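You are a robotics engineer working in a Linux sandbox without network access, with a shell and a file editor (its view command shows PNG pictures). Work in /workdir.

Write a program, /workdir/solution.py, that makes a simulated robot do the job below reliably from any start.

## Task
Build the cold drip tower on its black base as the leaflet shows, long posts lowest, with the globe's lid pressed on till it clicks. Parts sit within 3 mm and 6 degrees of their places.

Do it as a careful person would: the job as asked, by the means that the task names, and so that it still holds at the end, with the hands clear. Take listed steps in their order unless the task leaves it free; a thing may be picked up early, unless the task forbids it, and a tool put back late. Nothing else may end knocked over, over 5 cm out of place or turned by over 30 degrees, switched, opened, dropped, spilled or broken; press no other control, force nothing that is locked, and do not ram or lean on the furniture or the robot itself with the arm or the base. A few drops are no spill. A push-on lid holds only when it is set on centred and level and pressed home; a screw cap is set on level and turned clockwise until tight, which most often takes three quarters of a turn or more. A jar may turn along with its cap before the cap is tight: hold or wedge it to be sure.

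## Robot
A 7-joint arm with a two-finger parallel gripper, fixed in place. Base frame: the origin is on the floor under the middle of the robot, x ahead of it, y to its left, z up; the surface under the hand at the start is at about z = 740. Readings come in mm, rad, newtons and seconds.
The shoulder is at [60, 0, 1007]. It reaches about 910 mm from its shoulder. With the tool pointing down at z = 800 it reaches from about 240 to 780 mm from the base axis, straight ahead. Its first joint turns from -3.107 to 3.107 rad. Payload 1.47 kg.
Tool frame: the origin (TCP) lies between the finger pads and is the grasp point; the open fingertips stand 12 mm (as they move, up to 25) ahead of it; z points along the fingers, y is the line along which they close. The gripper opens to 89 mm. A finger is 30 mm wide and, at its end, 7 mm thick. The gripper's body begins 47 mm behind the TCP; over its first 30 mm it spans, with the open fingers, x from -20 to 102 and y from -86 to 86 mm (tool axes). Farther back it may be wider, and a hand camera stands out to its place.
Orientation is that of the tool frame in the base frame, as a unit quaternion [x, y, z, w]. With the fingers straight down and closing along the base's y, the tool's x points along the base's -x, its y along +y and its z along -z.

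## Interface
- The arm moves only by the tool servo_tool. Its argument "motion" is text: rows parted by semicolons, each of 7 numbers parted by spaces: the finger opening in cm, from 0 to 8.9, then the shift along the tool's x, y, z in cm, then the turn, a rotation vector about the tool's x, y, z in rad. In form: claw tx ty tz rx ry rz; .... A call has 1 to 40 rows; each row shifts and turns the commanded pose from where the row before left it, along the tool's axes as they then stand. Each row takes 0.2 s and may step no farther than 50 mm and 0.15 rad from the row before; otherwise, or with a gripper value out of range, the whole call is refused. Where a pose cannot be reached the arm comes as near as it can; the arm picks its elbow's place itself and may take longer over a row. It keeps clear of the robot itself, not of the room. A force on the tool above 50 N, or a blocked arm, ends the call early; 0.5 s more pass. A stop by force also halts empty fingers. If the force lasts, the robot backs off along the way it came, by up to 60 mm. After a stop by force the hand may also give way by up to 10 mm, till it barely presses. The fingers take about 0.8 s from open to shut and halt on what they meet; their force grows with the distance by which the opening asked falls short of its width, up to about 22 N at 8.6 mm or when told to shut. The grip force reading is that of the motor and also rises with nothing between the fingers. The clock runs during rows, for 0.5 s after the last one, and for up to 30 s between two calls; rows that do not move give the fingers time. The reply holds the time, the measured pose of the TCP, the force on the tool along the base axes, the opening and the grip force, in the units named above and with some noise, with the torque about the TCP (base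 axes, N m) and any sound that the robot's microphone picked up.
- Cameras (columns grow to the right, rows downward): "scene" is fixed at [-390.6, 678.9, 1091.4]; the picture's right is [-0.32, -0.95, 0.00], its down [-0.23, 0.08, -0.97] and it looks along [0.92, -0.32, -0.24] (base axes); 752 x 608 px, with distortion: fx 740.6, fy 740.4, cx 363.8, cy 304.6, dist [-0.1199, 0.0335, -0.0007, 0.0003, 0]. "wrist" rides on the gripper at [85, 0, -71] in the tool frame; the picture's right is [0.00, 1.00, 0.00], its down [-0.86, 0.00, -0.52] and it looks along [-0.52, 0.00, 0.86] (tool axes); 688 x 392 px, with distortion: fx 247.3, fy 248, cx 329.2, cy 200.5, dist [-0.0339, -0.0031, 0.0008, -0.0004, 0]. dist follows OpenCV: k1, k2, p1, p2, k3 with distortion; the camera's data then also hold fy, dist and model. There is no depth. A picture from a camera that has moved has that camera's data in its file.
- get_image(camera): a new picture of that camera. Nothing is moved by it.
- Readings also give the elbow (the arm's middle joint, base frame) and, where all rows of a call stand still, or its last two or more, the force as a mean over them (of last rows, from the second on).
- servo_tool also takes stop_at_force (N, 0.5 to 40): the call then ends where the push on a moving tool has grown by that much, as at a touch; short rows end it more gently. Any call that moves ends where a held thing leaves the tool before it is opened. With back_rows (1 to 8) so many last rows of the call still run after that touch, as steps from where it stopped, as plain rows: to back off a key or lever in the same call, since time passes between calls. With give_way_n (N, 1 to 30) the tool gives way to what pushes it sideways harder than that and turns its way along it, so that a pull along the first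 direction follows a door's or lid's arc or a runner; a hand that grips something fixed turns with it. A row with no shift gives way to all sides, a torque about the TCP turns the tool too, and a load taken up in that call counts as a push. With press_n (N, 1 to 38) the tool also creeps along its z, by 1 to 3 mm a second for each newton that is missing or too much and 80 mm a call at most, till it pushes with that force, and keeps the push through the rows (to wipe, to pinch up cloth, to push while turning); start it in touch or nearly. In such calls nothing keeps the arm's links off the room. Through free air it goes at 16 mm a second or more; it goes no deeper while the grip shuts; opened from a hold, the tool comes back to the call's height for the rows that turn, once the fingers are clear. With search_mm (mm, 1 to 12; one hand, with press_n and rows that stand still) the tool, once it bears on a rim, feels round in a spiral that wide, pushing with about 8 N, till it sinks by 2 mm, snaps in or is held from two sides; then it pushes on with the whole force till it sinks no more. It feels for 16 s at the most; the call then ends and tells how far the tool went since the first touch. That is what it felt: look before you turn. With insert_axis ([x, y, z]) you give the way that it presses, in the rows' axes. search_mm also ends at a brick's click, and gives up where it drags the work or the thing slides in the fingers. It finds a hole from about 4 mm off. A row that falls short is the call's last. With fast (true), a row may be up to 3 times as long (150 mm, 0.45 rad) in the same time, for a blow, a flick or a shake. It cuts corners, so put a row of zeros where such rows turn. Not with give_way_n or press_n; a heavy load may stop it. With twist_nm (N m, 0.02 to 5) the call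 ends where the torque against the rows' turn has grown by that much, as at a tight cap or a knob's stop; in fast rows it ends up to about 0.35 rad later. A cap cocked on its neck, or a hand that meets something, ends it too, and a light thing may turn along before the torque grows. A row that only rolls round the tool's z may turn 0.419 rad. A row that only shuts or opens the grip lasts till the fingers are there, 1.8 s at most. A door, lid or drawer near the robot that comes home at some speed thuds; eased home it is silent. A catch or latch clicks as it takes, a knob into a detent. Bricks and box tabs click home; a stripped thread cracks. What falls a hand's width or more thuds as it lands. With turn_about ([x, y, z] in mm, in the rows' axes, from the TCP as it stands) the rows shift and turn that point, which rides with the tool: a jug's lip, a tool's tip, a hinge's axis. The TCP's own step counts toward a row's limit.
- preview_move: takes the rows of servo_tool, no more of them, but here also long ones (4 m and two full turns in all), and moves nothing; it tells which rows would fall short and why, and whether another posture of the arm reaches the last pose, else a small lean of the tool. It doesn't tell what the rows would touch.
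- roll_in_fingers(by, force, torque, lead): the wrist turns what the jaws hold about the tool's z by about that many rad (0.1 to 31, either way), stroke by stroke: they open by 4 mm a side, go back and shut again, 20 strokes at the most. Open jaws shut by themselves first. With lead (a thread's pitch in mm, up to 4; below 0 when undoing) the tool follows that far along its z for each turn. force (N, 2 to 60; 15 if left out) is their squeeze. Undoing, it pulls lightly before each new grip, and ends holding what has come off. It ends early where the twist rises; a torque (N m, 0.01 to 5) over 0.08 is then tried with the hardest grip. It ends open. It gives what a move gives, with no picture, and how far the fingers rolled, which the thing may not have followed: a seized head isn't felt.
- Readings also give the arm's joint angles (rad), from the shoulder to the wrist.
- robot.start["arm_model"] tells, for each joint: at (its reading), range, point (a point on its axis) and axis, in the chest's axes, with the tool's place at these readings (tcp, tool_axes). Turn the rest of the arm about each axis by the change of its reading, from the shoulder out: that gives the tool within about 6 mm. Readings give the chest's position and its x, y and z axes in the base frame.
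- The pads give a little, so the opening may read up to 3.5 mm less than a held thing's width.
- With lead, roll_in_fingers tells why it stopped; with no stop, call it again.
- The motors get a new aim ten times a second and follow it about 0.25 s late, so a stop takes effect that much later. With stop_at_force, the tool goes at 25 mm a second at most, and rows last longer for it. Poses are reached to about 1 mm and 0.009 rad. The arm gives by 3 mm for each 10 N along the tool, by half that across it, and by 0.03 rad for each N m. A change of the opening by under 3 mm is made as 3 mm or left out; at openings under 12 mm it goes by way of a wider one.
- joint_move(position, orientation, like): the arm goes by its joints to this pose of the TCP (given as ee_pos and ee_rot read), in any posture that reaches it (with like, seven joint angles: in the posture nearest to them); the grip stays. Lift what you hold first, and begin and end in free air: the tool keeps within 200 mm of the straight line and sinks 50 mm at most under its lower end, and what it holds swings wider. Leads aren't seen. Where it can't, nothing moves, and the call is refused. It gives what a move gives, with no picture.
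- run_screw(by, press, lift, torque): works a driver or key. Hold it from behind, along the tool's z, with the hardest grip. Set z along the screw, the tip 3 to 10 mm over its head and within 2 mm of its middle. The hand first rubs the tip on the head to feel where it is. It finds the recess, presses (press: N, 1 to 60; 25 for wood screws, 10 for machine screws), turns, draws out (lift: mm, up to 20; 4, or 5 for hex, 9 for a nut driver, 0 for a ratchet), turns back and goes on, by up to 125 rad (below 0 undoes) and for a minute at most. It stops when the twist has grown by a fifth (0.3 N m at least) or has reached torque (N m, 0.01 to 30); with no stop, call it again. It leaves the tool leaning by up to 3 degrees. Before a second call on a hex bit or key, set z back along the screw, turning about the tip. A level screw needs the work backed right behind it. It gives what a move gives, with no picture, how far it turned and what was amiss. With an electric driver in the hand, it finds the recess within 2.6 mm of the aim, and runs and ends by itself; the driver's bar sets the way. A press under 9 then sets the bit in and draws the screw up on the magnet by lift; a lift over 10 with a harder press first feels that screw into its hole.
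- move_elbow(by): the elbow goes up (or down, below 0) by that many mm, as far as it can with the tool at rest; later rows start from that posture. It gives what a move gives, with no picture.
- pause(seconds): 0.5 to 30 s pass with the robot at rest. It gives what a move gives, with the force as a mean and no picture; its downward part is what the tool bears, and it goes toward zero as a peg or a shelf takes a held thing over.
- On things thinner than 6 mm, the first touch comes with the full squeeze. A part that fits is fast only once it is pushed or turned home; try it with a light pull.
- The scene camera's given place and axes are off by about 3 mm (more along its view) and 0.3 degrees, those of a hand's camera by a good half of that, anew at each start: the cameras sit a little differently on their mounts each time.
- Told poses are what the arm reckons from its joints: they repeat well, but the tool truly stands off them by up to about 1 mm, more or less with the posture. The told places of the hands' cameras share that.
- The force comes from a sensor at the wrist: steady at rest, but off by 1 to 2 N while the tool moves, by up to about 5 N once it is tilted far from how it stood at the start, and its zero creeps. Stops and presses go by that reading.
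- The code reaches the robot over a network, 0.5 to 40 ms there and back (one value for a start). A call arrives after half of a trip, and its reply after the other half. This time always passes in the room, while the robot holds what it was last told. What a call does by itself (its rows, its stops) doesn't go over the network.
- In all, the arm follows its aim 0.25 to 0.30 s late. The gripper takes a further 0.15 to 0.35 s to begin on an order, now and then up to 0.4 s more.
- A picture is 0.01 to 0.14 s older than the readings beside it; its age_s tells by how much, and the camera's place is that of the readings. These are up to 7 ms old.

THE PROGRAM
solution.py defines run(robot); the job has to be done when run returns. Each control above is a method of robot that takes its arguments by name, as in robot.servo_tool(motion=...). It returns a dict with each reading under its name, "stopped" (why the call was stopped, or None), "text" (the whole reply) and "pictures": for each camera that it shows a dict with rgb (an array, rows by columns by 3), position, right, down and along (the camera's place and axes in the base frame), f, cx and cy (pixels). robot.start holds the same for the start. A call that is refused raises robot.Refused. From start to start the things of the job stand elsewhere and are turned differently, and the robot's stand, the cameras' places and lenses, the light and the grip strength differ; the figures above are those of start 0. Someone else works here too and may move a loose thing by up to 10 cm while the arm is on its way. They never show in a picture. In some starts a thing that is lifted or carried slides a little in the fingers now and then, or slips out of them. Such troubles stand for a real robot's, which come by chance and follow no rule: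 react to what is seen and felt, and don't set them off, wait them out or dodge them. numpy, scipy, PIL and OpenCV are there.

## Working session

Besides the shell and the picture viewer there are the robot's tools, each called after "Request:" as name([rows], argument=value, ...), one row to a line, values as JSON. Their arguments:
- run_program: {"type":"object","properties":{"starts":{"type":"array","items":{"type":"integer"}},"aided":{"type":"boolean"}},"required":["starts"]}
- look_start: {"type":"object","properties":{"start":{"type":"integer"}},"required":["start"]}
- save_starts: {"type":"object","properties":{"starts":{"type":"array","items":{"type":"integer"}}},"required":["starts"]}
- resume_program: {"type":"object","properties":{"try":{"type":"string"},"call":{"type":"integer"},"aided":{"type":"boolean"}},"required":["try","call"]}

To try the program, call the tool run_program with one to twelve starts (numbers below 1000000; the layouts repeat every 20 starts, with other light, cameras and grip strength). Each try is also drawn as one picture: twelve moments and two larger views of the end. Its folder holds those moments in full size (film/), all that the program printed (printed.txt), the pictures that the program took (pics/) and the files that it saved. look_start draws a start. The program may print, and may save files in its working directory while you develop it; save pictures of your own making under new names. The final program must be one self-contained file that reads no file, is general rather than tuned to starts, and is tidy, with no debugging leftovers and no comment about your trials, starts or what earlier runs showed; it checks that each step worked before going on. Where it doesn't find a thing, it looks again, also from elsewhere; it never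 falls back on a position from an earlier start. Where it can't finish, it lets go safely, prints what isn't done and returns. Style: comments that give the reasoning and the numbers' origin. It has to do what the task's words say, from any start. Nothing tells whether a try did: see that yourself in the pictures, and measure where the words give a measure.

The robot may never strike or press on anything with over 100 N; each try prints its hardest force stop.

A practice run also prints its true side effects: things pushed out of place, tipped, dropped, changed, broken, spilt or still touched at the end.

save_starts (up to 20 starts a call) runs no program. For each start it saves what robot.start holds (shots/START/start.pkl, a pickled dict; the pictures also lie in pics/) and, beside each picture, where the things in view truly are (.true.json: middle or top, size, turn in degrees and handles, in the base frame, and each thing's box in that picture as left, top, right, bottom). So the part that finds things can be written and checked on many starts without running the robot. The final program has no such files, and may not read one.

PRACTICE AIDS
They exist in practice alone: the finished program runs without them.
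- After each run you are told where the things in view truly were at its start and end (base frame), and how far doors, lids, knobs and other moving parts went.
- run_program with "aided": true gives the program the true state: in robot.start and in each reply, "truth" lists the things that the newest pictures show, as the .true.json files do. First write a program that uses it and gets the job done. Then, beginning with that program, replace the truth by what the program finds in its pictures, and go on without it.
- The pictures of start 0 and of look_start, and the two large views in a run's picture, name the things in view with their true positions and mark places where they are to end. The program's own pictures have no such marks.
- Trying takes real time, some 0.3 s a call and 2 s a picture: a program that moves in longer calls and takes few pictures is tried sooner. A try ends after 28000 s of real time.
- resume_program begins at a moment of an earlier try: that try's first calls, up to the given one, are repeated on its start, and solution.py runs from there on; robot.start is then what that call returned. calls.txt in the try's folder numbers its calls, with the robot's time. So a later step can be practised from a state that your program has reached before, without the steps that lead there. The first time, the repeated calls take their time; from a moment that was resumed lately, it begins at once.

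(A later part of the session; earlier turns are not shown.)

```bash
cd /workdir; python3 - <<'E'
import json,pickle
for s in range(20):
    T={}
    for c in ('scene','wrist'):
        for t in json.load(open(f'/workdir/shots/{s}/pics/000_{c}.true.json'))['things']:
            T[(t['name'],tuple(t['centre']))]=t
    print(s,[(k[0].split()[-1],T[k]['foot_top_z'],T[k]['tilt']) for k in T if k[0] in('water globe','grounds cylinder','drip valve rod','drip spreader','filter disc')], set(x for k in T for x in T[k]))
d=pickle.load(open('/workdir/shots/5/start.pkl','rb'))
print(d['text'])
for s in range(20):
    d=pickle.load(open(f'/workdir/shots/{s}/start.pkl','rb'))
    w=d['pictures']['wrist']
    print(s,d['joint angles'],d['ee_rot'],w['f'],w['cx'],w['cy'],w['dist'])
E
```

```text
0 [('cylinder', [740.0, 814.0], 0), ('disc', [740.0, 775.0], 0), ('spreader', [740.0, 756.0], 0), ('globe', [740.0, 836.0], 0), ('rod', [746.0, 842.0], 1)] {'tilt', 'foot_top_z', 'name', 'size', 'box', 'yaw', 'centre'}
1 [('cylinder', [740.0, 814.0], 0), ('disc', [740.0, 775.0], 0), ('spreader', [740.0, 756.0], 0), ('globe', [753.0, 849.0], 0), ('rod', [746.0, 842.0], 1)] {'tilt', 'foot_top_z', 'name', 'size', 'box', 'yaw', 'centre'}
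2 [('cylinder', [740.0, 814.0], 0), ('disc', [740.0, 775.0], 0), ('spreader', [740.0, 756.0], 0), ('globe', [740.0, 836.0], 0), ('rod', [746.0, 842.0], 1)] {'tilt', 'foot_top_z', 'name', 'size', 'box', 'yaw', 'centre'}
3 [('cylinder', [740.0, 814.0], 0), ('disc', [740.0, 775.0], 0), ('spreader', [740.0, 756.0], 0), ('globe', [716.0, 841.0], 59), ('rod', [746.0, 842.0], 1)] {'tilt', 'foot_top_z', 'name', 'size', 'box', 'yaw', 'centre'}
4 [('cylinder', [746.0, 820.0], 0), ('disc', [740.0, 775.0], 0), ('spreader', [740.0, 756.0], 0), ('globe', [740.0, 836.0], 0), ('rod', [746.0, 842.0], 1)] {'tilt', 'foot_top_z', 'name', 'size', 'box', 'yaw', 'centre'}
5 [('cylinder', [740.0, 814.0], 0), ('disc', [740.0, 775.0], 0), ('spreader', [740.0, 756.0], 0), ('globe', [740.0, 836.0], 0), ('rod', [746.0, 842.0], 1)] {'tilt', 'foot_top_z', 'name', 'size', 'box', 'yaw', 'centre'}
6 [('cylinder', [740.0, 814.0], 0), ('disc', [740.0, 775.0], 0), ('spreader', [740.0, 756.0], 0), ('globe', [740.0, 836.0], 0), ('rod', [746.0, 842.0], 1)] {'tilt', 'foot_top_z', 'name', 'size', 'box', 'yaw', 'centre'}
7 [('cylinder', [740.0, 814.0], 0), ('disc', [740.0, 775.0], 0), ('spreader', [740.0, 756.0], 0), ('globe', [753.0, 849.0], 0), ('rod', [746.0, 842.0], 1)] {'tilt', 'foot_top_z', 'name', 'size', 'box', 'yaw', 'centre'}
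8 [('cylinder', [740.0, 814.0], 0), ('disc', [740.0, 775.0], 0), ('spreader', [740.0, 756.0], 0), ('globe', [740.0, 836.0], 0), ('rod', [746.0, 842.0], 1)] {'tilt', 'foot_top_z', 'name', 'size', 'box', 'yaw', 'centre'}
9 [('cylinder', [740.0, 814.0], 0), ('disc', [740.0, 775.0], 0), ('spreader', [740.0, 756.0], 0), ('globe', [753.0, 849.0], 0), ('rod', [746.0, 842.0], 1)] {'tilt', 'foot_top_z', 'name', 'size', 'box', 'yaw', 'centre'}
10 [('cylinder', [740.0, 814.0], 0), ('disc', [740.0, 775.0], 0), ('spreader', [740.0, 756.0], 0), ('globe', [753.0, 849.0], 0), ('rod', [746.0, 842.0], 1)] {'tilt', 'foot_top_z', 'name', 'size', 'box', 'yaw', 'centre'}
11 [('cylinder', [740.0, 814.0], 0), ('disc', [740.0, 775.0], 0), ('spreader', [740.0, 756.0], 0), ('globe', [752.0, 848.0], 0), ('rod', [746.0, 842.0], 1)] {'tilt', 'foot_top_z', 'name', 'size', 'box', 'yaw', 'centre'}
12 [('cylinder', [740.0, 814.0], 0), ('disc', [740.0, 775.0], 0), ('spreader', [740.0, 756.0], 0), ('globe', [727.0, 852.0], 28), ('rod', [746.0, 842.0], 1)] {'tilt', 'foot_top_z', 'name', 'size', 'box', 'yaw', 'centre'}
13 [('cylinder', [722.0, 815.0], 70), ('disc', [740.0, 775.0], 0), ('spreader', [740.0, 756.0], 0), ('globe', [740.0, 836.0], 0), ('rod', [746.0, 842.0], 1)] {'tilt', 'foot_top_z', 'name', 'size', 'box', 'yaw', 'centre'}
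14 [('cylinder', [740.0, 814.0], 0), ('disc', [740.0, 775.0], 0), ('spreader', [740.0, 756.0], 0), ('globe', [753.0, 849.0], 0), ('rod', [746.0, 842.0], 1)] {'tilt', 'foot_top_z', 'name', 'size', 'box', 'yaw', 'centre'}
15 [('cylinder', [740.0, 814.0], 0), ('disc', [740.0, 775.0], 0), ('spreader', [740.0, 756.0], 0), ('globe', [740.0, 836.0], 0), ('rod', [746.0, 842.0], 1)] {'tilt', 'foot_top_z', 'name', 'size', 'box', 'yaw', 'centre'}
16 [('cylinder', [740.0, 814.0], 0), ('disc', [740.0, 775.0], 0), ('spreader', [740.0, 756.0], 0), ('globe', [740.0, 836.0], 0), ('rod', [746.0, 842.0], 1)] {'tilt', 'foot_top_z', 'name', 'size', 'box', 'yaw', 'centre'}
17 [('cylinder', [740.0, 814.0], 0), ('disc', [740.0, 775.0], 0), ('spreader', [740.0, 756.0], 0), ('globe', [709.0, 848.0], 59), ('rod', [746.0, 842.0], 1)] {'tilt', 'foot_top_z', 'name', 'size', 'box', 'yaw', 'centre'}
18 [('cylinder', [740.0, 814.0], 0), ('disc', [740.0, 775.0], 0), ('spreader', [740.0, 756.0], 0), ('globe', [753.0, 849.0], 0), ('rod', [746.0, 842.0], 1)] {'tilt', 'foot_top_z', 'name', 'size', 'box', 'yaw', 'centre'}
19 [('cylinder', [740.0, 814.0], 0), ('disc', [740.0, 775.0], 0), ('spreader', [740.0, 756.0], 0), ('globe', [740.0, 836.0], 0), ('rod', [746.0, 842.0], 1)] {'tilt', 'foot_top_z', 'name', 'size', 'box', 'yaw', 'centre'}
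clock: 0.0
ee_pos: [462.0, -268.2, 1015.1]
ee_rot: [0.001, 1.0, 0.0, 0.0]
wrist_force: [0.0, 0.0, 0.0]
ft_torque: [0.0, 0.0, 0.0]
width: 88.9
finger_force: 0.1
joint angles: [-0.572, 0.017, -0.016, 1.881, 0.0, 1.241, 2.553]
elbow: [108.0, -32.1, 1298.9]
chest position: [-0.1, -0.1, 1007.0]
chest axes: [[1.0, 0.0, 0.0], [0.0, 1.0, 0.0], [0.0, 0.0, 1.0]]
0 [1.618, -0.52, -1.093, 1.89, -0.454, 1.515, -2.527] [0.001, 1.0, 0.002, -0.001] 247.3 329.2 200.5 [-0.0339 -0.0031  0.0008 -0.0004  0.    ]
1 [1.244, -0.527, -0.625, 2.072, -0.298, 1.513, -2.438] [0.0, 1.0, 0.001, 0.0] 247.3 329.2 200.5 [-0.0339 -0.0031  0.0008 -0.0004  0.    ]
2 [1.33, -0.035, 0.026, 1.799, 0.002, 1.375, -1.785] [0.0, 1.0, 0.001, 0.0] 247.3 329.2 200.5 [-0.0339 -0.0031  0.0008 -0.0004  0.    ]
3 [1.386, -0.747, -1.115, 2.15, -0.667, 1.422, -2.623] [-0.001, 1.0, -0.001, -0.001] 247.3 329.2 200.5 [-0.0339 -0.0031  0.0008 -0.0004  0.    ]
4 [0.977, -0.045, 0.023, 1.969, 0.002, 1.218, -2.142] [0.0, 1.0, 0.0, 0.0] 247.3 329.2 200.5 [-0.0339 -0.0031  0.0008 -0.0004  0.    ]
5 [-0.572, 0.017, -0.016, 1.881, 0.0, 1.241, 2.553] [0.001, 1.0, 0.0, 0.0] 247.3 329.2 200.5 [-0.0339 -0.0031  0.0008 -0.0004  0.    ]
6 [0.923, -0.463, 0.007, 2.236, 0.003, 1.368, -2.211] [0.001, 1.0, 0.0, 0.0] 247.3 329.2 200.5 [-0.0339 -0.0031  0.0008 -0.0004  0.    ]
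7 [1.545, -0.632, -1.011, 1.998, -0.525, 1.522, -2.478] [0.0, 1.0, 0.0, 0.0] 247.3 329.2 200.5 [-0.0339 -0.0031  0.0008 -0.0004  0.    ]
8 [1.023, 0.03, 0.016, 1.7, 0.0, 1.412, -2.101] [0.001, 1.0, 0.001, 0.0] 247.3 329.2 200.5 [-0.0339 -0.0031  0.0008 -0.0004  0.    ]
9 [1.452, 0.091, 0.003, 1.791, 0.0, 1.26, -1.686] [0.0, 1.0, 0.0, 0.0] 247.3 329.2 200.5 [-0.0339 -0.0031  0.0008 -0.0004  0.    ]
10 [0.489, 0.012, 0.059, 1.869, -0.002, 1.26, -2.595] [0.0, 1.0, 0.0, 0.0] 247.3 329.2 200.5 [-0.0339 -0.0031  0.0008 -0.0004  0.    ]
11 [0.859, -0.201, -0.283, 2.002, -0.058, 1.335, -2.546] [0.0, 1.0, 0.0, 0.0] 247.3 329.2 200.5 [-0.0339 -0.0031  0.0008 -0.0004  0.    ]
12 [0.712, 0.03, 0.033, 1.778, -0.002, 1.333, -2.396] [0.0, 1.0, 0.0, 0.0] 247.3 329.2 200.5 [-0.0339 -0.0031  0.0008 -0.0004  0.    ]
13 [1.562, -0.787, -1.115, 2.149, -0.696, 1.45, -2.438] [0.001, 1.0, -0.001, -0.002] 247.3 329.2 200.5 [-0.0339 -0.0031  0.0008 -0.0004  0.    ]
14 [0.789, 0.04, 0.024, 1.682, -0.002, 1.417, -2.327] [0.0, 1.0, 0.0, 0.001] 247.3 329.2 200.5 [-0.0339 -0.0031  0.0008 -0.0004  0.    ]
15 [1.475, -0.803, -1.045, 2.217, -0.679, 1.442, -2.436] [0.001, 1.0, 0.0, 0.001] 247.3 329.2 200.5 [-0.0339 -0.0031  0.0008 -0.0004  0.    ]
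16 [1.354, -0.693, -0.728, 2.107, -0.438, 1.588, -2.395] [0.0, 1.0, 0.0, 0.0] 247.3 329.2 200.5 [-0.0339 -0.0031  0.0008 -0.0004  0.    ]
17 [1.555, -0.695, -0.918, 2.094, -0.536, 1.522, -2.346] [0.0, 1.0, 0.001, 0.001] 247.3 329.2 200.5 [-0.0339 -0.0031  0.0008 -0.0004  0.    ]
18 [-1.798, -0.812, 1.126, 2.138, 0.721, 1.466, 2.217] [0.0, 1.0, 0.001, 0.0] 247.3 329.2 200.5 [-0.0339 -0.0031  0.0008 -0.0004  0.    ]
19 [1.185, -0.223, -0.644, 2.03, -0.14, 1.295, -2.548] [0.001, 1.0, -0.001, 0.0] 247.3 329.2 200.5 [-0.0339 -0.0031  0.0008 -0.0004  0.    ]
```

View /workdir/runs/002_start5/pics/000_scene.png

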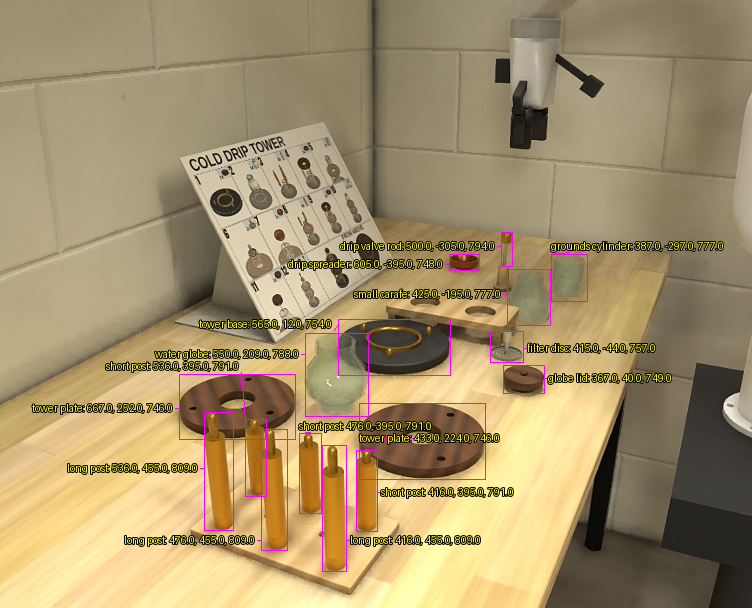

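```bash
cd /workdir; python3 -c "
import cv2, numpy as np
ims=[]
for s in (3,12,13,17):
    a=cv2.imread(f'shots/{s}/pics/000_scene.png')
    import json
    for t in json.load(open(f'shots/{s}/pics/000_scene.true.json'))['things']:
        if t['tilt']>5: b=t['box']; print(s,t)
    cx,cy=(b[0]+b[2])//2,(b[1]+b[3])//2
    c=a[cy-60:cy+60,cx-80:cx+80]
    ims.append(cv2.resize(c,(640,480),interpolation=cv2.INTER_CUBIC))
cv2.imwrite('pics/t.png',np.vstack([np.hstack(ims[:2]),np.hstack(ims[2:])]))
"
```

```text
3 {'name': 'water globe', 'centre': [655.0, 54.0, 778.0], 'size': [74.0, 76.0, 96.0], 'yaw': -31.0, 'tilt': 59, 'foot_top_z': [716.0, 841.0], 'box': [526, 295, 581, 351]}
12 {'name': 'water globe', 'centre': [629.0, 82.0, 790.0], 'size': [74.0, 76.0, 96.0], 'yaw': -141.0, 'tilt': 28, 'foot_top_z': [727.0, 852.0], 'box': [407, 289, 441, 332]}
13 {'name': 'grounds cylinder', 'centre': [796.0, 144.0, 768.0], 'size': [54.0, 54.0, 74.0], 'yaw': 49.0, 'tilt': 70, 'foot_top_z': [722.0, 815.0], 'box': [394, 232, 422, 266]}
17 {'name': 'water globe', 'centre': [771.0, 327.0, 778.0], 'size': [74.0, 76.0, 96.0], 'yaw': 147.0, 'tilt': 59, 'foot_top_z': [709.0, 848.0], 'box': [323, 271, 373, 327]}
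```

View /workdir/pics/t.png

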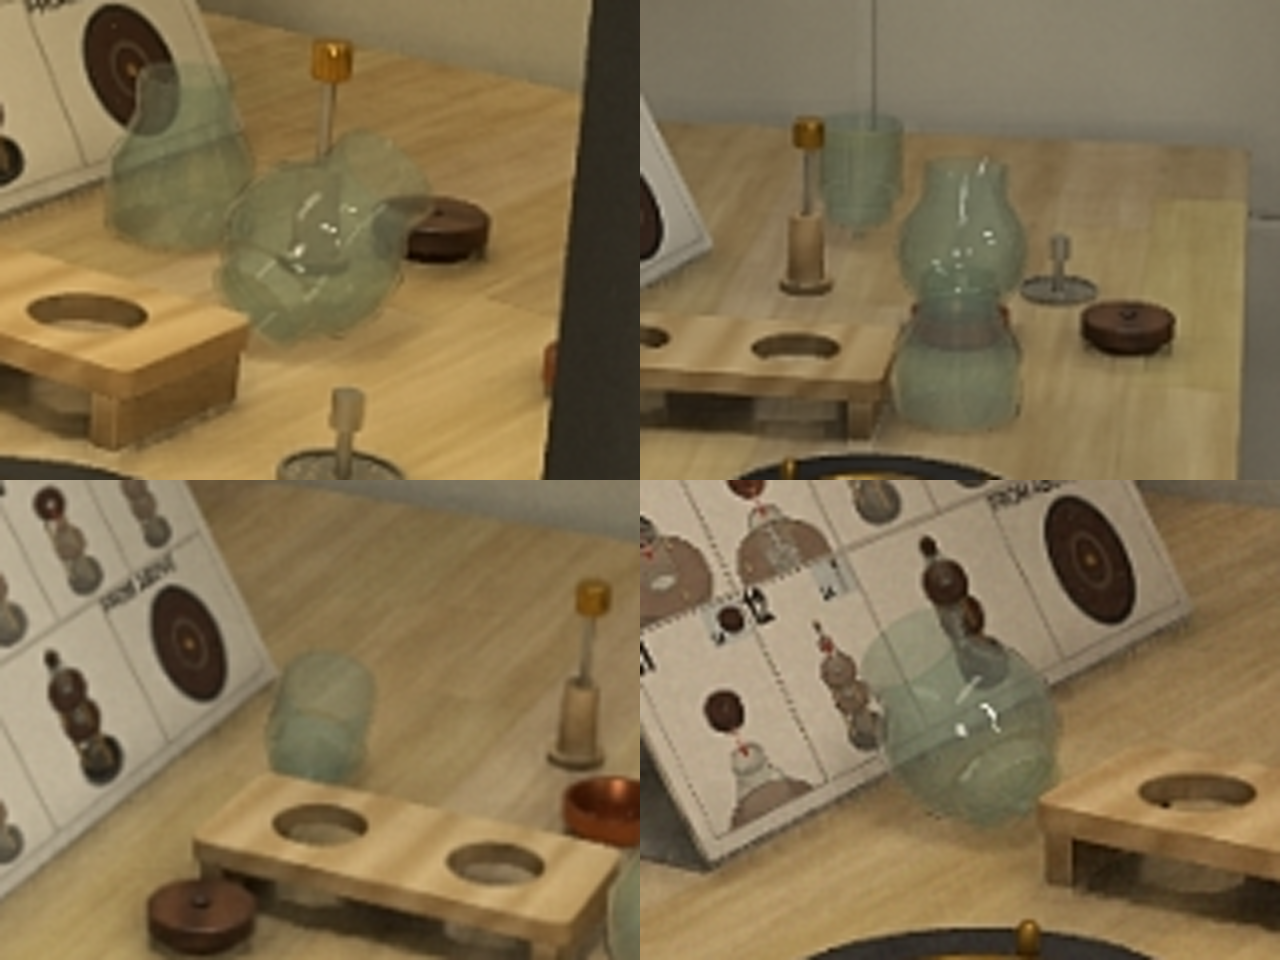

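```bash
mkdir -p /workdir/dev; cd /workdir/dev; cat > util.py <<'E'
import numpy as np, cv2, json, pickle, glob, os
from scipy.spatial.transform import Rotation as Rot
class Cam:
    def __init__(s,p):
        s.rgb=p.get('rgb'); s.pos=np.array(p['position'],float)
        R=np.array([p['right'],p['down'],p['along']],float)
        u,_,vt=np.linalg.svd(R); s.R=u@vt
        s.K=np.array([[p['f'],0,p['cx']],[0,p.get('fy',p['f']),p['cy']],[0,0,1.]])
        s.dist=np.array(p.get('dist',[0]*5),float)
    def project(s,P):
        P=np.asarray(P,float); q=(P-s.pos)@s.R.T
        x=q[...,0]/q[...,2]; y=q[...,1]/q[...,2]
        k1,k2,p1,p2,k3=s.dist; r2=x*x+y*y; g=1+r2*(k1+r2*(k2+r2*k3))
        xd=x*g+2*p1*x*y+p2*(r2+2*x*x); yd=y*g+p1*(r2+2*y*y)+2*p2*x*y
        return np.stack([s.K[0,0]*xd+s.K[0,2],s.K[1,1]*yd+s.K[1,2]],-1)
    def ray(s,uv):
        uv=np.asarray(uv,float); sh=uv.shape[:-1]
        n=cv2.undistortPointsIter(uv.reshape(-1,1,2),s.K,s.dist,None,None,(3,30,1e-9)).reshape(-1,2)
        d=np.c_[n,np.ones(len(n))]@s.R
        d/=np.linalg.norm(d,axis=1,keepdims=True)
        return d.reshape(sh+(3,))
    def onz(s,uv,z):
        d=s.ray(uv); t=(z-s.pos[2])/d[...,2]
        return s.pos+d*t[...,None]
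def load(png):
    p=json.load(open(png[:-4]+'.json')); p['rgb']=cv2.imread(png)[:,:,::-1].copy(); return Cam(p)
def tri(cams,uvs):
    A=np.zeros((3,3)); b=np.zeros(3)
    for c,uv in zip(cams,uvs):
        d=c.ray(np.array(uv,float)); M=np.eye(3)-np.outer(d,d); A+=M; b+=M@c.pos
    return np.linalg.solve(A,b)
def truth(s):
    T={}
    for c in ('scene','wrist'):
        for t in json.load(open(f'/workdir/shots/{s}/pics/000_{c}.true.json'))['things']:
            T[(t['name'],tuple(t['centre']))]=t
    return list(T.values())
E
python3 - <<'E'
from util import *
s=load('../shots/5/pics/000_scene.png'); w=load('../shots/5/pics/000_wrist.png')
print(s.onz(np.array([[280,342],[391,247],[176,322],[670,256]],float),740))
print(w.onz(np.array([[285,266],[503,266]],float),740))
print(tri([s,w],[[391,247],[285,266]]),tri([s,w],[[280,342],[503,266]]))
for uv in ([180,157],[326,124]):
    d=s.ray(np.array(uv,float))
    for y in (-5,-300): print(s.pos+d*(y-s.pos[1])/d[1])
E
```

```text
[[ 727.83901117   58.07719898  740.        ]
 [ 786.22593913 -456.77357461  740.        ]
 [ 917.69751965   68.59992632  740.        ]
 [ 248.7923589  -666.25670447  740.        ]]
[[ 733.88430559 -355.3798363   740.        ]
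 [ 737.63282931   77.46836256  740.        ]]
[ 726.73292214 -350.01607804  766.10312762] [724.41575206  67.02528666 747.48565801]
[944.35960966  -5.         988.16872011]
[1200.40018896 -300.          922.40603791]
[ 679.05480288   -5.         1053.31938412]
[ 848.04731412 -300.         1008.9330181 ]
```

```bash
cd /workdir/dev; cat > lib0.py <<'E'
import numpy as np, cv2, pickle
from scipy.spatial.transform import Rotation as Rot
def down(yaw):
    c,s=np.cos(yaw),np.sin(yaw)
    return np.array([[c,s,0],[s,-c,0],[0,0,-1.]])
def rv(v): return Rot.from_rotvec(v).as_matrix()
class Arm:
    def __init__(s,robot):
        s.r=robot; s.take(robot.start); s.grip=min(8.9,robot.start['width']/10+0.02)
    def take(s,r):
        s.last=r; s.p=np.array(r['ee_pos'],float); s.R=Rot.from_quat(r['ee_rot']).as_matrix(); return r
    def rows(s,ways,step=40,ang=0.14,hold=0):
        p,R=s.p,s.R; out=[]
        for P,Q in ways:
            P=np.array(P,float); w=Rot.from_matrix(R.T@Q).as_rotvec()
            n=max(1,int(np.ceil(max(np.linalg.norm(P-p)/step,np.linalg.norm(w)/ang))))
            d=(P-p)/n
            for i in range(n):
                out.append([s.grip,*(R.T@d/10),*(w/n)]); R=R@rv(w/n)
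            p=P
        out+=[[s.grip,0,0,0,0,0,0]]*hold
        return out
    def send(s,rows,**k):
        for i in range(0,len(rows),40):
            r=s.take(s.r.servo_tool(motion='; '.join(' '.join('%.5f'%x for x in q) for q in rows[i:i+40]),**k))
            if r['stopped']: print('STOP',r['stopped']); break
        return r
    def go(s,P,Q=None,step=40,hold=0,**k):
        return s.send(s.rows([(P,s.R if Q is None else Q)],step,hold=hold),**k)
    def jm(s,P,Q,like=None):
        k={} if like is None else dict(like=list(like))
        return s.take(s.r.joint_move(position=[float(x) for x in P],orientation=[float(x) for x in Rot.from_matrix(Q).as_quat()],**k))
    def pic(s,c='wrist'): return s.r.get_image(camera=c)
CAM=np.array([85,0,-71.])
E
cat lib0.py > ../solution.py; cat >> ../solution.py <<'E'
def run(robot):
    a=Arm(robot)
    r=a.go([450,-200,1050],down(np.pi)); print(r['text'], list(r['pictures']), list(r))
    Q=rv([0,-0.5,0])@down(np.pi)
    n=np.array([-0.87,0,0.5])
    for (c,z,ys) in ((835,930,(-260,-140,-20)),(795,860,(-20,-140,-260)),(765,810,(-260,-140,-20))):
        for y in ys:
            cam=np.array([c,y,z])+n*175
            r=a.go(cam-Q@CAM,Q,stop_at_force=None) if 0 else a.go(cam-Q@CAM,Q); print(cam-Q@CAM,r['ee_pos'],r['joint angles'])
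            r=a.pic()
    print(r['text'],list(r))
    a.pic('scene')
E
```

```text
(no output)
```

Request:
run_program(starts=[5])

```text
start 5: the program ran to its end; ended at 19 s after 20 calls; force stops 0; side effects: none; picture: runs/003_start5/film.png
truly, at the start (base frame, mm): tower base middle [565.0, 12.0, 754.0], turned 18.0 degrees; small carafe middle [425.0, -195.0, 777.0], turned -15.0 degrees; long post middle [416.0, 455.0, 809.0], turned -90.0 degrees; long post middle [476.0, 455.0, 809.0], turned -90.0 degrees; long post middle [536.0, 455.0, 809.0], turned -90.0 degrees; tower plate middle [433.0, 224.0, 746.0], turned -75.0 degrees; short post middle [416.0, 395.0, 791.0], turned -90.0 degrees; short post middle [476.0, 395.0, 791.0], turned -90.0 degrees; short post middle [536.0, 395.0, 791.0], turned -90.0 degrees; tower plate middle [667.0, 252.0, 746.0], turned -39.0 degrees; grounds cylinder middle [387.0, -297.0, 777.0], turned 42.0 degrees; filter disc middle [415.0, -44.0, 757.0], turned 44.0 degrees; drip spreader middle [605.0, -395.0, 748.0], turned -35.0 degrees; water globe middle [550.0, 209.0, 788.0], turned -119.0 degrees; drip valve rod middle [500.0, -305.0, 794.0], turned -90.0 degrees; globe lid middle [367.0, 40.0, 749.0], turned 174.0 degrees
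truly, at the end (base frame, mm): tower base middle [565.0, 12.0, 754.0], turned 18.0 degrees; small carafe middle [425.0, -195.0, 777.0], turned -15.0 degrees; long post middle [416.0, 455.0, 809.0], turned -90.0 degrees; long post middle [476.0, 455.0, 809.0], turned -90.0 degrees; long post middle [536.0, 455.0, 809.0], turned -90.0 degrees; tower plate middle [433.0, 224.0, 746.0], turned -75.0 degrees; short post middle [416.0, 395.0, 791.0], turned -90.0 degrees; short post middle [476.0, 395.0, 791.0], turned -90.0 degrees; short post middle [536.0, 395.0, 791.0], turned -90.0 degrees; tower plate middle [667.0, 252.0, 746.0], turned -39.0 degrees; grounds cylinder middle [387.0, -297.0, 777.0], turned 42.0 degrees; filter disc middle [415.0, -44.0, 757.0], turned 44.0 degrees; drip spreader middle [605.0, -395.0, 748.0], turned -35.0 degrees; water globe middle [550.0, 209.0, 788.0], turned -119.0 degrees; drip valve rod middle [500.0, -305.0, 794.0], turned -90.0 degrees; globe lid middle [367.0, 40.0, 749.0], turned 174.0 degrees
clock: 1.1
ee_pos: [449.8, -199.5, 1050.2]
ee_rot: [0.0, 1.0, -0.001, 0.001]
wrist_force: [-0.1, 0.0, -0.1]
ft_torque: [0.0, -0.02, 0.0]
width: 88.9
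finger_force: 0.2
joint angles: [-0.515, -0.143, 0.038, 1.958, 0.005, 1.325, 2.665]
elbow: [70.0, -2.9, 1304.0]
joints allow a turn about the tool's z of: [0.349, -5.76]
chest position: [-0.1, -0.1, 1007.0]
chest axes: [[1.0, 0.0, 0.0], [0.0, 1.0, 0.0], [0.0, 0.0, 1.0]] [] ['stopped', 'text', 'clock', 'ee_pos', 'ee_rot', 'wrist_force', 'ft_torque', 'width', 'finger_force', 'joint angles', 'elbow', "joints allow a turn about the tool's z of", 'chest position', 'chest axes', 'pictures']
[ 791.383731   -260.          995.94280889] [791.3, -259.7, 994.9] [-0.419, 0.801, 0.065, 0.977, 0.173, 0.906, 2.679]
[ 791.383731   -140.          995.94280889] [791.5, -142.1, 995.8] [-0.264, 0.623, 0.07, 1.276, 0.091, 0.757, 2.873]
[791.383731   -20.         995.94280889] [791.6, -19.6, 996.7] [0.035, 0.557, -0.086, 1.384, 0.089, 0.702, 3.063]
[751.383731   -20.         925.94280889] [751.7, -17.7, 926.9] [0.178, 0.496, -0.234, 1.7, 0.246, 0.464, 2.951]
[ 751.383731   -140.          925.94280889] [751.4, -141.0, 924.7] [-0.068, 0.545, -0.178, 1.611, 0.377, 0.525, 2.662]
[ 751.383731   -260.          925.94280889] [752.0, -258.3, 926.3] [-0.279, 0.674, -0.155, 1.384, 0.456, 0.663, 2.461]
[ 721.383731   -260.          875.94280889] [720.2, -261.7, 875.4] [-0.311, 0.642, -0.117, 1.576, 0.525, 0.518, 2.347]
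[ 721.383731   -140.          875.94280889] [721.3, -140.3, 876.3] [-0.096, 0.525, -0.131, 1.785, 0.445, 0.377, 2.571]
[721.383731   -20.         875.94280889] [721.0, -19.5, 875.5] [0.208, 0.487, -0.243, 1.88, 0.349, 0.298, 2.852]
taken ['stopped', 'text', 'taken', 'pictures']
```

```bash
cd /workdir; ls runs/003_start5 runs/003_start5/pics; cat runs/003_start5/calls.txt | cut -c1-200 | head; cd dev; python3 - <<'E'
from util import *
fs=sorted(glob.glob('../runs/003_start5/pics/*wrist.png'))[1:]
print(fs)
ims=[cv2.imread(f)[::-1,::-1] for f in fs[-9:]]
cv2.imwrite('../pics/t.png',np.vstack([np.hstack(ims[i*3:i*3+3]) for i in range(3)]))
E
```

```text
runs/003_start5:
calls.txt
film
film.png
pics
printed.txt
solution.py

runs/003_start5/pics:
000_scene.json
000_scene.png
000_wrist.json
000_wrist.png
003_wrist.json
003_wrist.png
006_wrist.json
006_wrist.png
008_wrist.json
008_wrist.png
010_wrist.json
010_wrist.png
013_wrist.json
013_wrist.png
015_wrist.json
015_wrist.png
017_wrist.json
017_wrist.png
020_wrist.json
020_wrist.png
022_wrist.json
022_wrist.png
023_scene.json
023_scene.png
1 1.1 s servo_tool
2 3.8 s servo_tool
3 3.8 s get_image
4 5.7 s servo_tool
5 5.8 s get_image
6 7.9 s servo_tool
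7 8.0 s get_image
8 9.9 s servo_tool
9 9.9 s get_image
10 11.5 s servo_tool
['../runs/003_start5/pics/003_wrist.png', '../runs/003_start5/pics/006_wrist.png', '../runs/003_start5/pics/008_wrist.png', '../runs/003_start5/pics/010_wrist.png', '../runs/003_start5/pics/013_wrist.png', '../runs/003_start5/pics/015_wrist.png', '../runs/003_start5/pics/017_wrist.png', '../runs/003_start5/pics/020_wrist.png', '../runs/003_start5/pics/022_wrist.png']
```

View /workdir/pics/t.png

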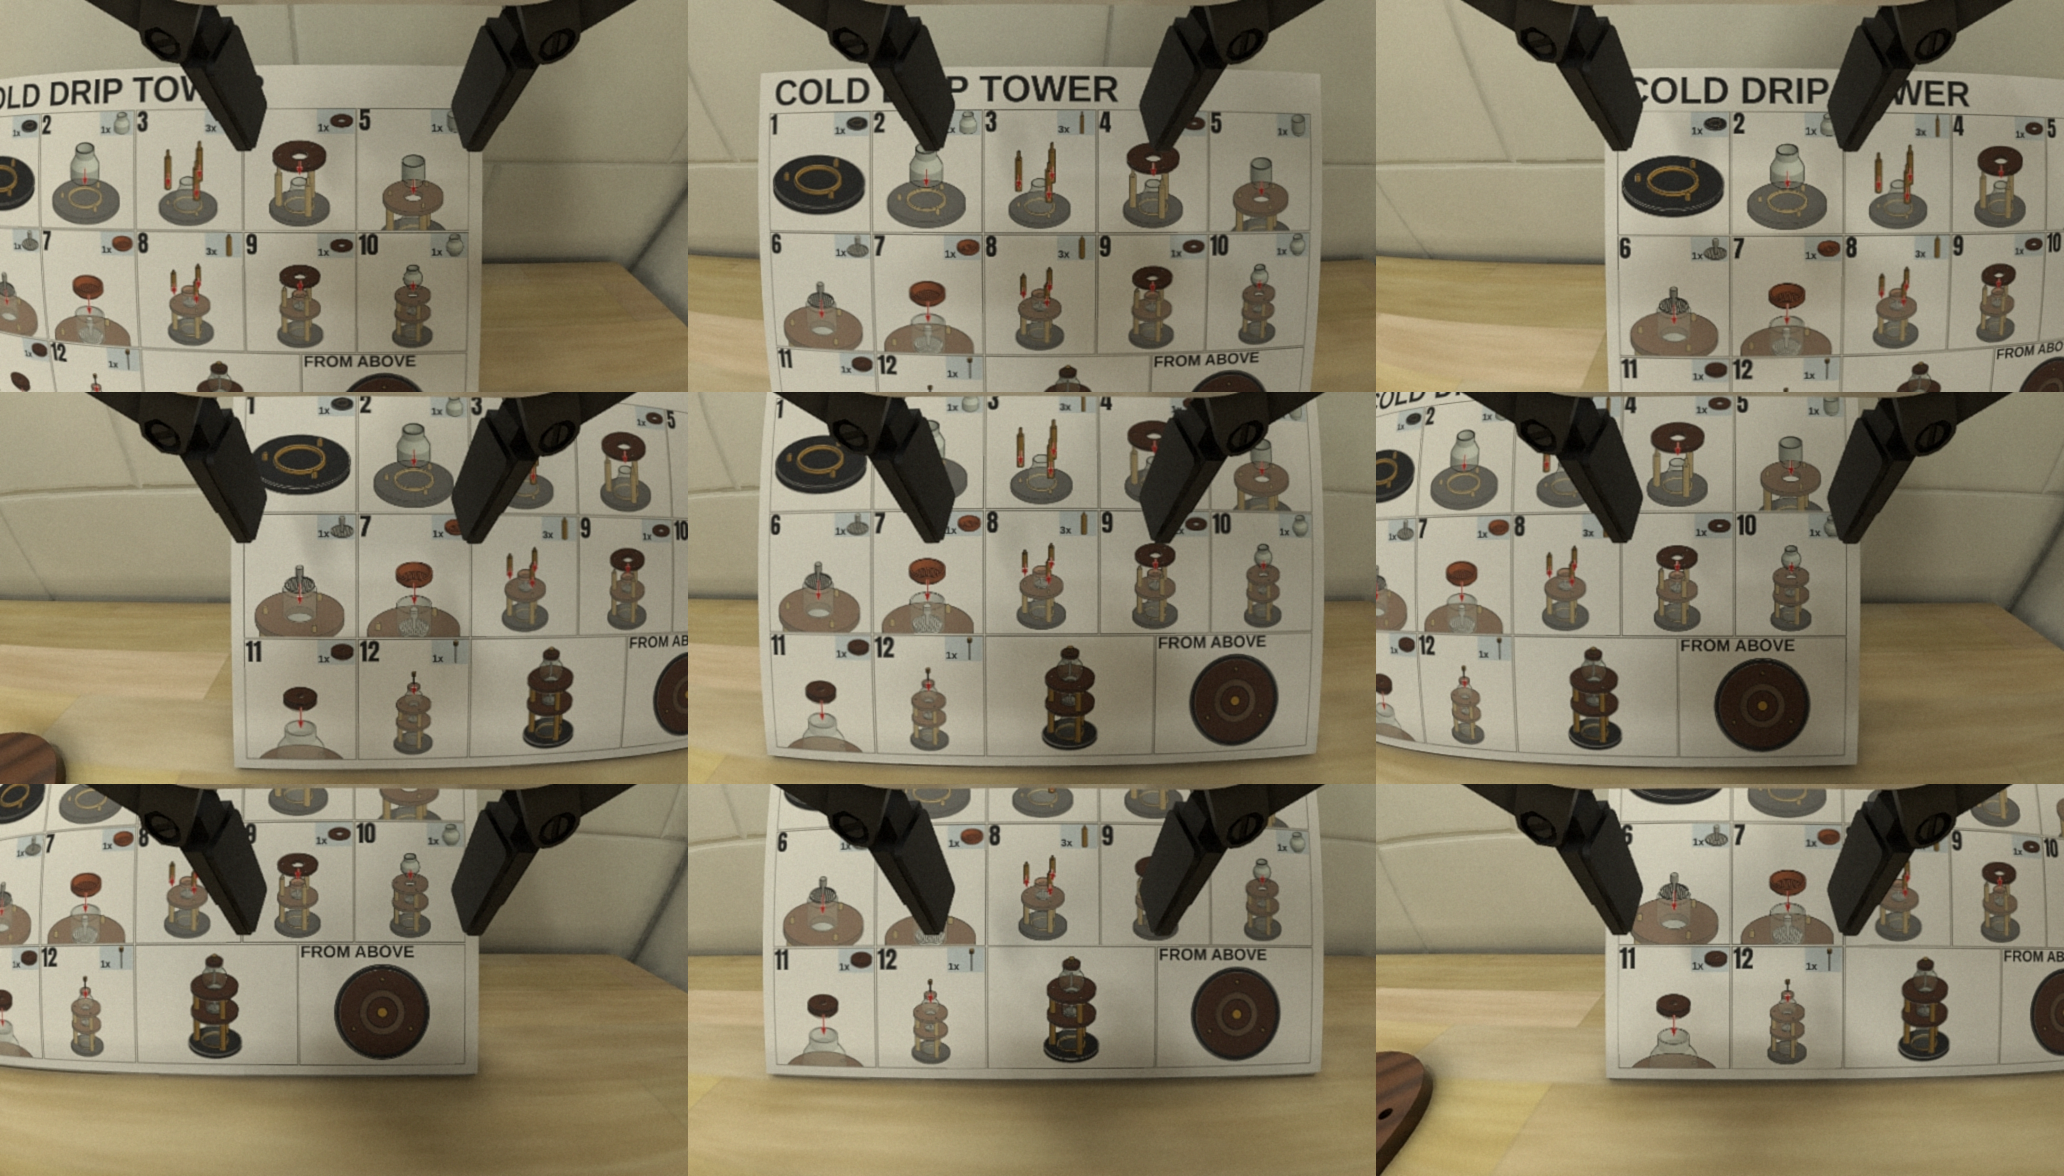

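```bash
cd /workdir/dev; python3 - <<'E'
from util import *
a=cv2.imread('../runs/003_start5/pics/006_wrist.png')[::-1,::-1][105:350,75:640]
b=cv2.imread('../runs/003_start5/pics/020_wrist.png')[::-1,::-1][155:290,75:640]
m=np.vstack([a,b]); m=cv2.resize(m,None,fx=3,fy=3,interpolation=cv2.INTER_CUBIC)
m=np.clip((m/255.)**0.7*300,0,255).astype(np.uint8)
cv2.imwrite('../pics/t.png',m)
E
```

```text
(no output)
```

View /workdir/pics/t.png

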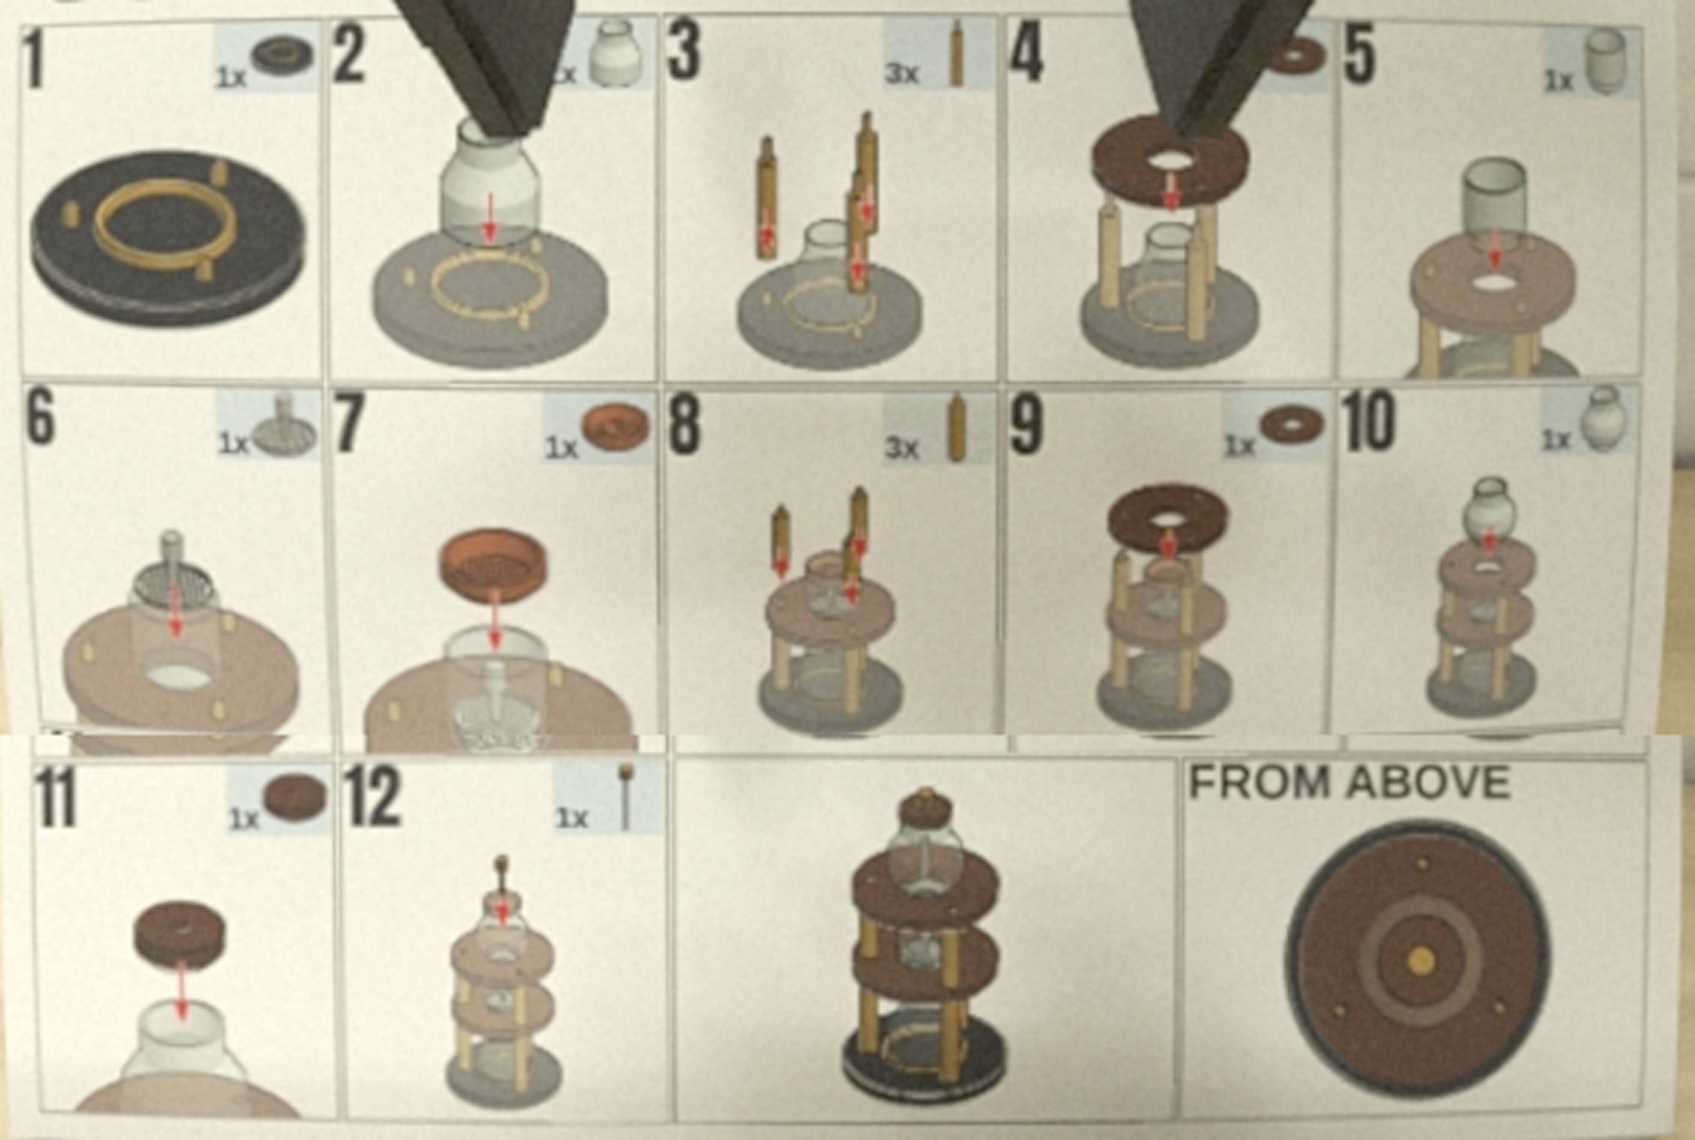

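```bash
cd /workdir/dev; cat lib0.py > ../solution.py; cat >> ../solution.py <<'E'
def look(a,P,dist,az,el):
    # camera at distance dist from P, azimuth az, elevation el; object a little above the middle of the picture
    d=np.array([np.cos(az)*np.cos(el),np.sin(az)*np.cos(el),np.sin(el)])
    tilt=np.radians(59+15)-el
    Q=Rot.from_euler('z',az).as_matrix()@rv([0,tilt,0])@down(0)
    T=np.array(P)+d*dist-Q@CAM
    a.go([a.p[0],a.p[1],max(a.p[2],930)])
    a.jm([T[0],T[1],max(T[2],930)],Q,like=[np.arctan2(T[1],T[0]-60),0,0,1.8,0,1.3,0])
    r=a.go(T,Q,hold=2); print(np.round(T),r['ee_pos'],r['joint angles'])
    a.pic()
def run(robot):
    a=Arm(robot)
    r=a.go([450,-200,1050],down(np.pi))
    r=a.jm([450,0,1050],down(0),like=[0,0,0,1.8,0,1.3,0]); print(r['text'])
    a.pic(); a.pic('scene')
    for P,d in (([565,12,760],190),([425,-195,780],190),([387,-297,780],190),([415,-44,755],150),([367,40,750],140),([605,-395,750],140),([500,-305,800],190),([550,209,790],200),([433,224,750],170),([476,425,800],220),([520,-140,760],200)):
        for az,el in ((1.57,1.35),(-1.57,0.9)):
            try: look(a,P,d,az,el)
            except robot.Refused as e: print('refused',e)
E
```

```text
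(no output)
```

Request:
run_program(starts=[5])

```text
start 5: the program ran to its end; ended at 119 s after 88 calls; force stops 0; side effects: none; picture: runs/004_start5/film.png
truly, at the start (base frame, mm): tower base middle [565.0, 12.0, 754.0], turned 18.0 degrees; small carafe middle [425.0, -195.0, 777.0], turned -15.0 degrees; long post middle [416.0, 455.0, 809.0], turned -90.0 degrees; long post middle [476.0, 455.0, 809.0], turned -90.0 degrees; long post middle [536.0, 455.0, 809.0], turned -90.0 degrees; tower plate middle [433.0, 224.0, 746.0], turned -75.0 degrees; short post middle [416.0, 395.0, 791.0], turned -90.0 degrees; short post middle [476.0, 395.0, 791.0], turned -90.0 degrees; short post middle [536.0, 395.0, 791.0], turned -90.0 degrees; tower plate middle [667.0, 252.0, 746.0], turned -39.0 degrees; grounds cylinder middle [387.0, -297.0, 777.0], turned 42.0 degrees; filter disc middle [415.0, -44.0, 757.0], turned 44.0 degrees; drip spreader middle [605.0, -395.0, 748.0], turned -35.0 degrees; water globe middle [550.0, 209.0, 788.0], turned -119.0 degrees; drip valve rod middle [500.0, -305.0, 794.0], turned -90.0 degrees; globe lid middle [367.0, 40.0, 749.0], turned 174.0 degrees
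truly, at the end (base frame, mm): tower base middle [565.0, 12.0, 754.0], turned 18.0 degrees; small carafe middle [425.0, -195.0, 777.0], turned -15.0 degrees; long post middle [416.0, 455.0, 809.0], turned -90.0 degrees; long post middle [476.0, 455.0, 809.0], turned -90.0 degrees; long post middle [536.0, 455.0, 809.0], turned -90.0 degrees; tower plate middle [433.0, 224.0, 746.0], turned -75.0 degrees; short post middle [416.0, 395.0, 791.0], turned -90.0 degrees; short post middle [476.0, 395.0, 791.0], turned -90.0 degrees; short post middle [536.0, 395.0, 791.0], turned -90.0 degrees; tower plate middle [667.0, 252.0, 746.0], turned -39.0 degrees; grounds cylinder middle [387.0, -297.0, 777.0], turned 42.0 degrees; filter disc middle [415.0, -44.0, 757.0], turned 44.0 degrees; drip spreader middle [605.0, -395.0, 748.0], turned -35.0 degrees; water globe middle [550.0, 209.0, 788.0], turned -119.0 degrees; drip valve rod middle [500.0, -305.0, 794.0], turned -90.0 degrees; globe lid middle [367.0, 40.0, 749.0], turned 174.0 degrees
clock: 4.9
ee_pos: [450.3, -0.2, 1050.4]
ee_rot: [1.0, 0.003, 0.001, 0.003]
wrist_force: [-0.1, 0.1, -0.3]
ft_torque: [-0.01, -0.02, 0.0]
width: 88.9
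finger_force: 0.0
joint angles: [-0.031, -0.302, 0.03, 2.11, 0.003, 1.332, -0.009]
elbow: [22.9, 2.9, 1302.0]
chest position: [-0.1, -0.1, 1007.0]
chest axes: [[1.0, 0.0, 0.0], [0.0, 1.0, 0.0], [0.0, 0.0, 1.0]]
[565. -27. 870.] [564.7, -26.3, 869.0] [-1.143, 0.56, 1.194, 2.007, -0.557, 0.991, -1.248]
[565.  -0. 876.] [565.3, -1.0, 875.4] [0.567, 0.375, -0.796, 1.969, 0.735, 1.124, 0.96]
[ 425. -234.  890.] [424.8, -233.6, 889.8] [1.082, -0.808, -1.478, 2.211, -0.824, 1.199, -1.534]
[ 425. -207.  896.] [424.2, -207.2, 895.5] [0.024, 0.134, -0.719, 2.121, 0.412, 1.215, 0.663]
[ 387. -336.  890.] [386.0, -335.4, 889.2] [1.014, -0.829, -1.588, 2.066, -0.836, 1.244, -1.777]
[ 387. -309.  896.] [387.1, -309.8, 895.2] [-0.428, 0.278, -0.494, 1.922, 0.374, 1.319, 0.487]
[415. -92. 826.] [414.5, -92.3, 825.6] [1.211, -0.88, -1.477, 2.506, -0.997, 1.056, -1.121]
[415. -32. 839.] [415.0, -32.0, 839.7] [-0.897, -0.091, 0.621, 2.531, 0.56, 0.881, 0.883]
[367. -10. 811.] [367.0, -9.9, 810.2] [1.126, -0.703, -1.314, 2.745, -0.885, 0.841, -0.993]
[367.  59. 826.] [366.9, 59.1, 826.6] [-0.763, -0.326, 0.768, 2.744, 0.862, 0.862, 0.89]
refused it found no way there; nothing moved
refused it found no way there; nothing moved
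[ 500. -344.  910.] [499.5, -344.5, 909.6] [-1.674, 1.002, 1.464, 1.649, -0.948, 1.443, -1.672]
[ 500. -317.  916.] [500.0, -316.9, 915.6] [-0.358, 0.555, -0.518, 1.489, 0.52, 1.494, 0.59]
[550. 172. 909.] [549.4, 172.7, 909.1] [-0.41, 0.286, 0.787, 1.958, -0.18, 0.967, -1.108]
[550. 190. 913.] [549.8, 190.7, 912.5] [1.363, 0.559, -1.319, 1.967, 1.018, 1.227, 1.187]
[433. 181. 840.] [432.1, 180.4, 840.4] [1.419, 0.01, -0.986, 2.443, 0.098, 0.672, -1.215]
[433. 224. 850.] [433.3, 224.0, 849.5] [-1.047, 0.03, 1.477, 2.466, 0.609, 0.595, 1.501]
[476. 392. 939.] [475.5, 391.8, 939.6] [0.164, 0.407, 0.682, 1.7, -0.241, 1.087, -0.661]
[476. 394. 939.] [476.7, 394.1, 939.2] [1.644, 0.44, -1.124, 1.902, 0.897, 0.997, 1.679]
[ 520. -177.  879.] [520.0, -177.3, 879.5] [-1.503, 0.501, 1.229, 2.039, -0.497, 1.002, -1.593]
[ 520. -159.  883.] [519.8, -158.5, 883.4] [0.188, 0.375, -0.752, 1.913, 0.621, 1.25, 0.721]
```

```bash
cd /workdir/dev; python3 - <<'E'
from util import *
fs=sorted(glob.glob('../runs/004_start5/pics/*wrist.png'))[2:]
print(len(fs),[f[-13:-10] for f in fs])
ims=[cv2.resize(cv2.imread(f)[::-1,::-1][100:392,190:530],None,fx=1.5,fy=1.5,interpolation=cv2.INTER_CUBIC) for f in fs]
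cv2.imwrite('../pics/t.png',np.vstack([np.hstack(ims[i*4:i*4+4]) for i in range(3)]))
cv2.imwrite('../pics/t2.png',np.vstack([np.hstack(ims[i*4:i*4+4]) for i in range(3,5)]))
E
```

```text
20 ['008', '013', '019', '024', '029', '034', '039', '044', '049', '054', '063', '068', '073', '078', '083', '088', '093', '098', '103', '107']
```

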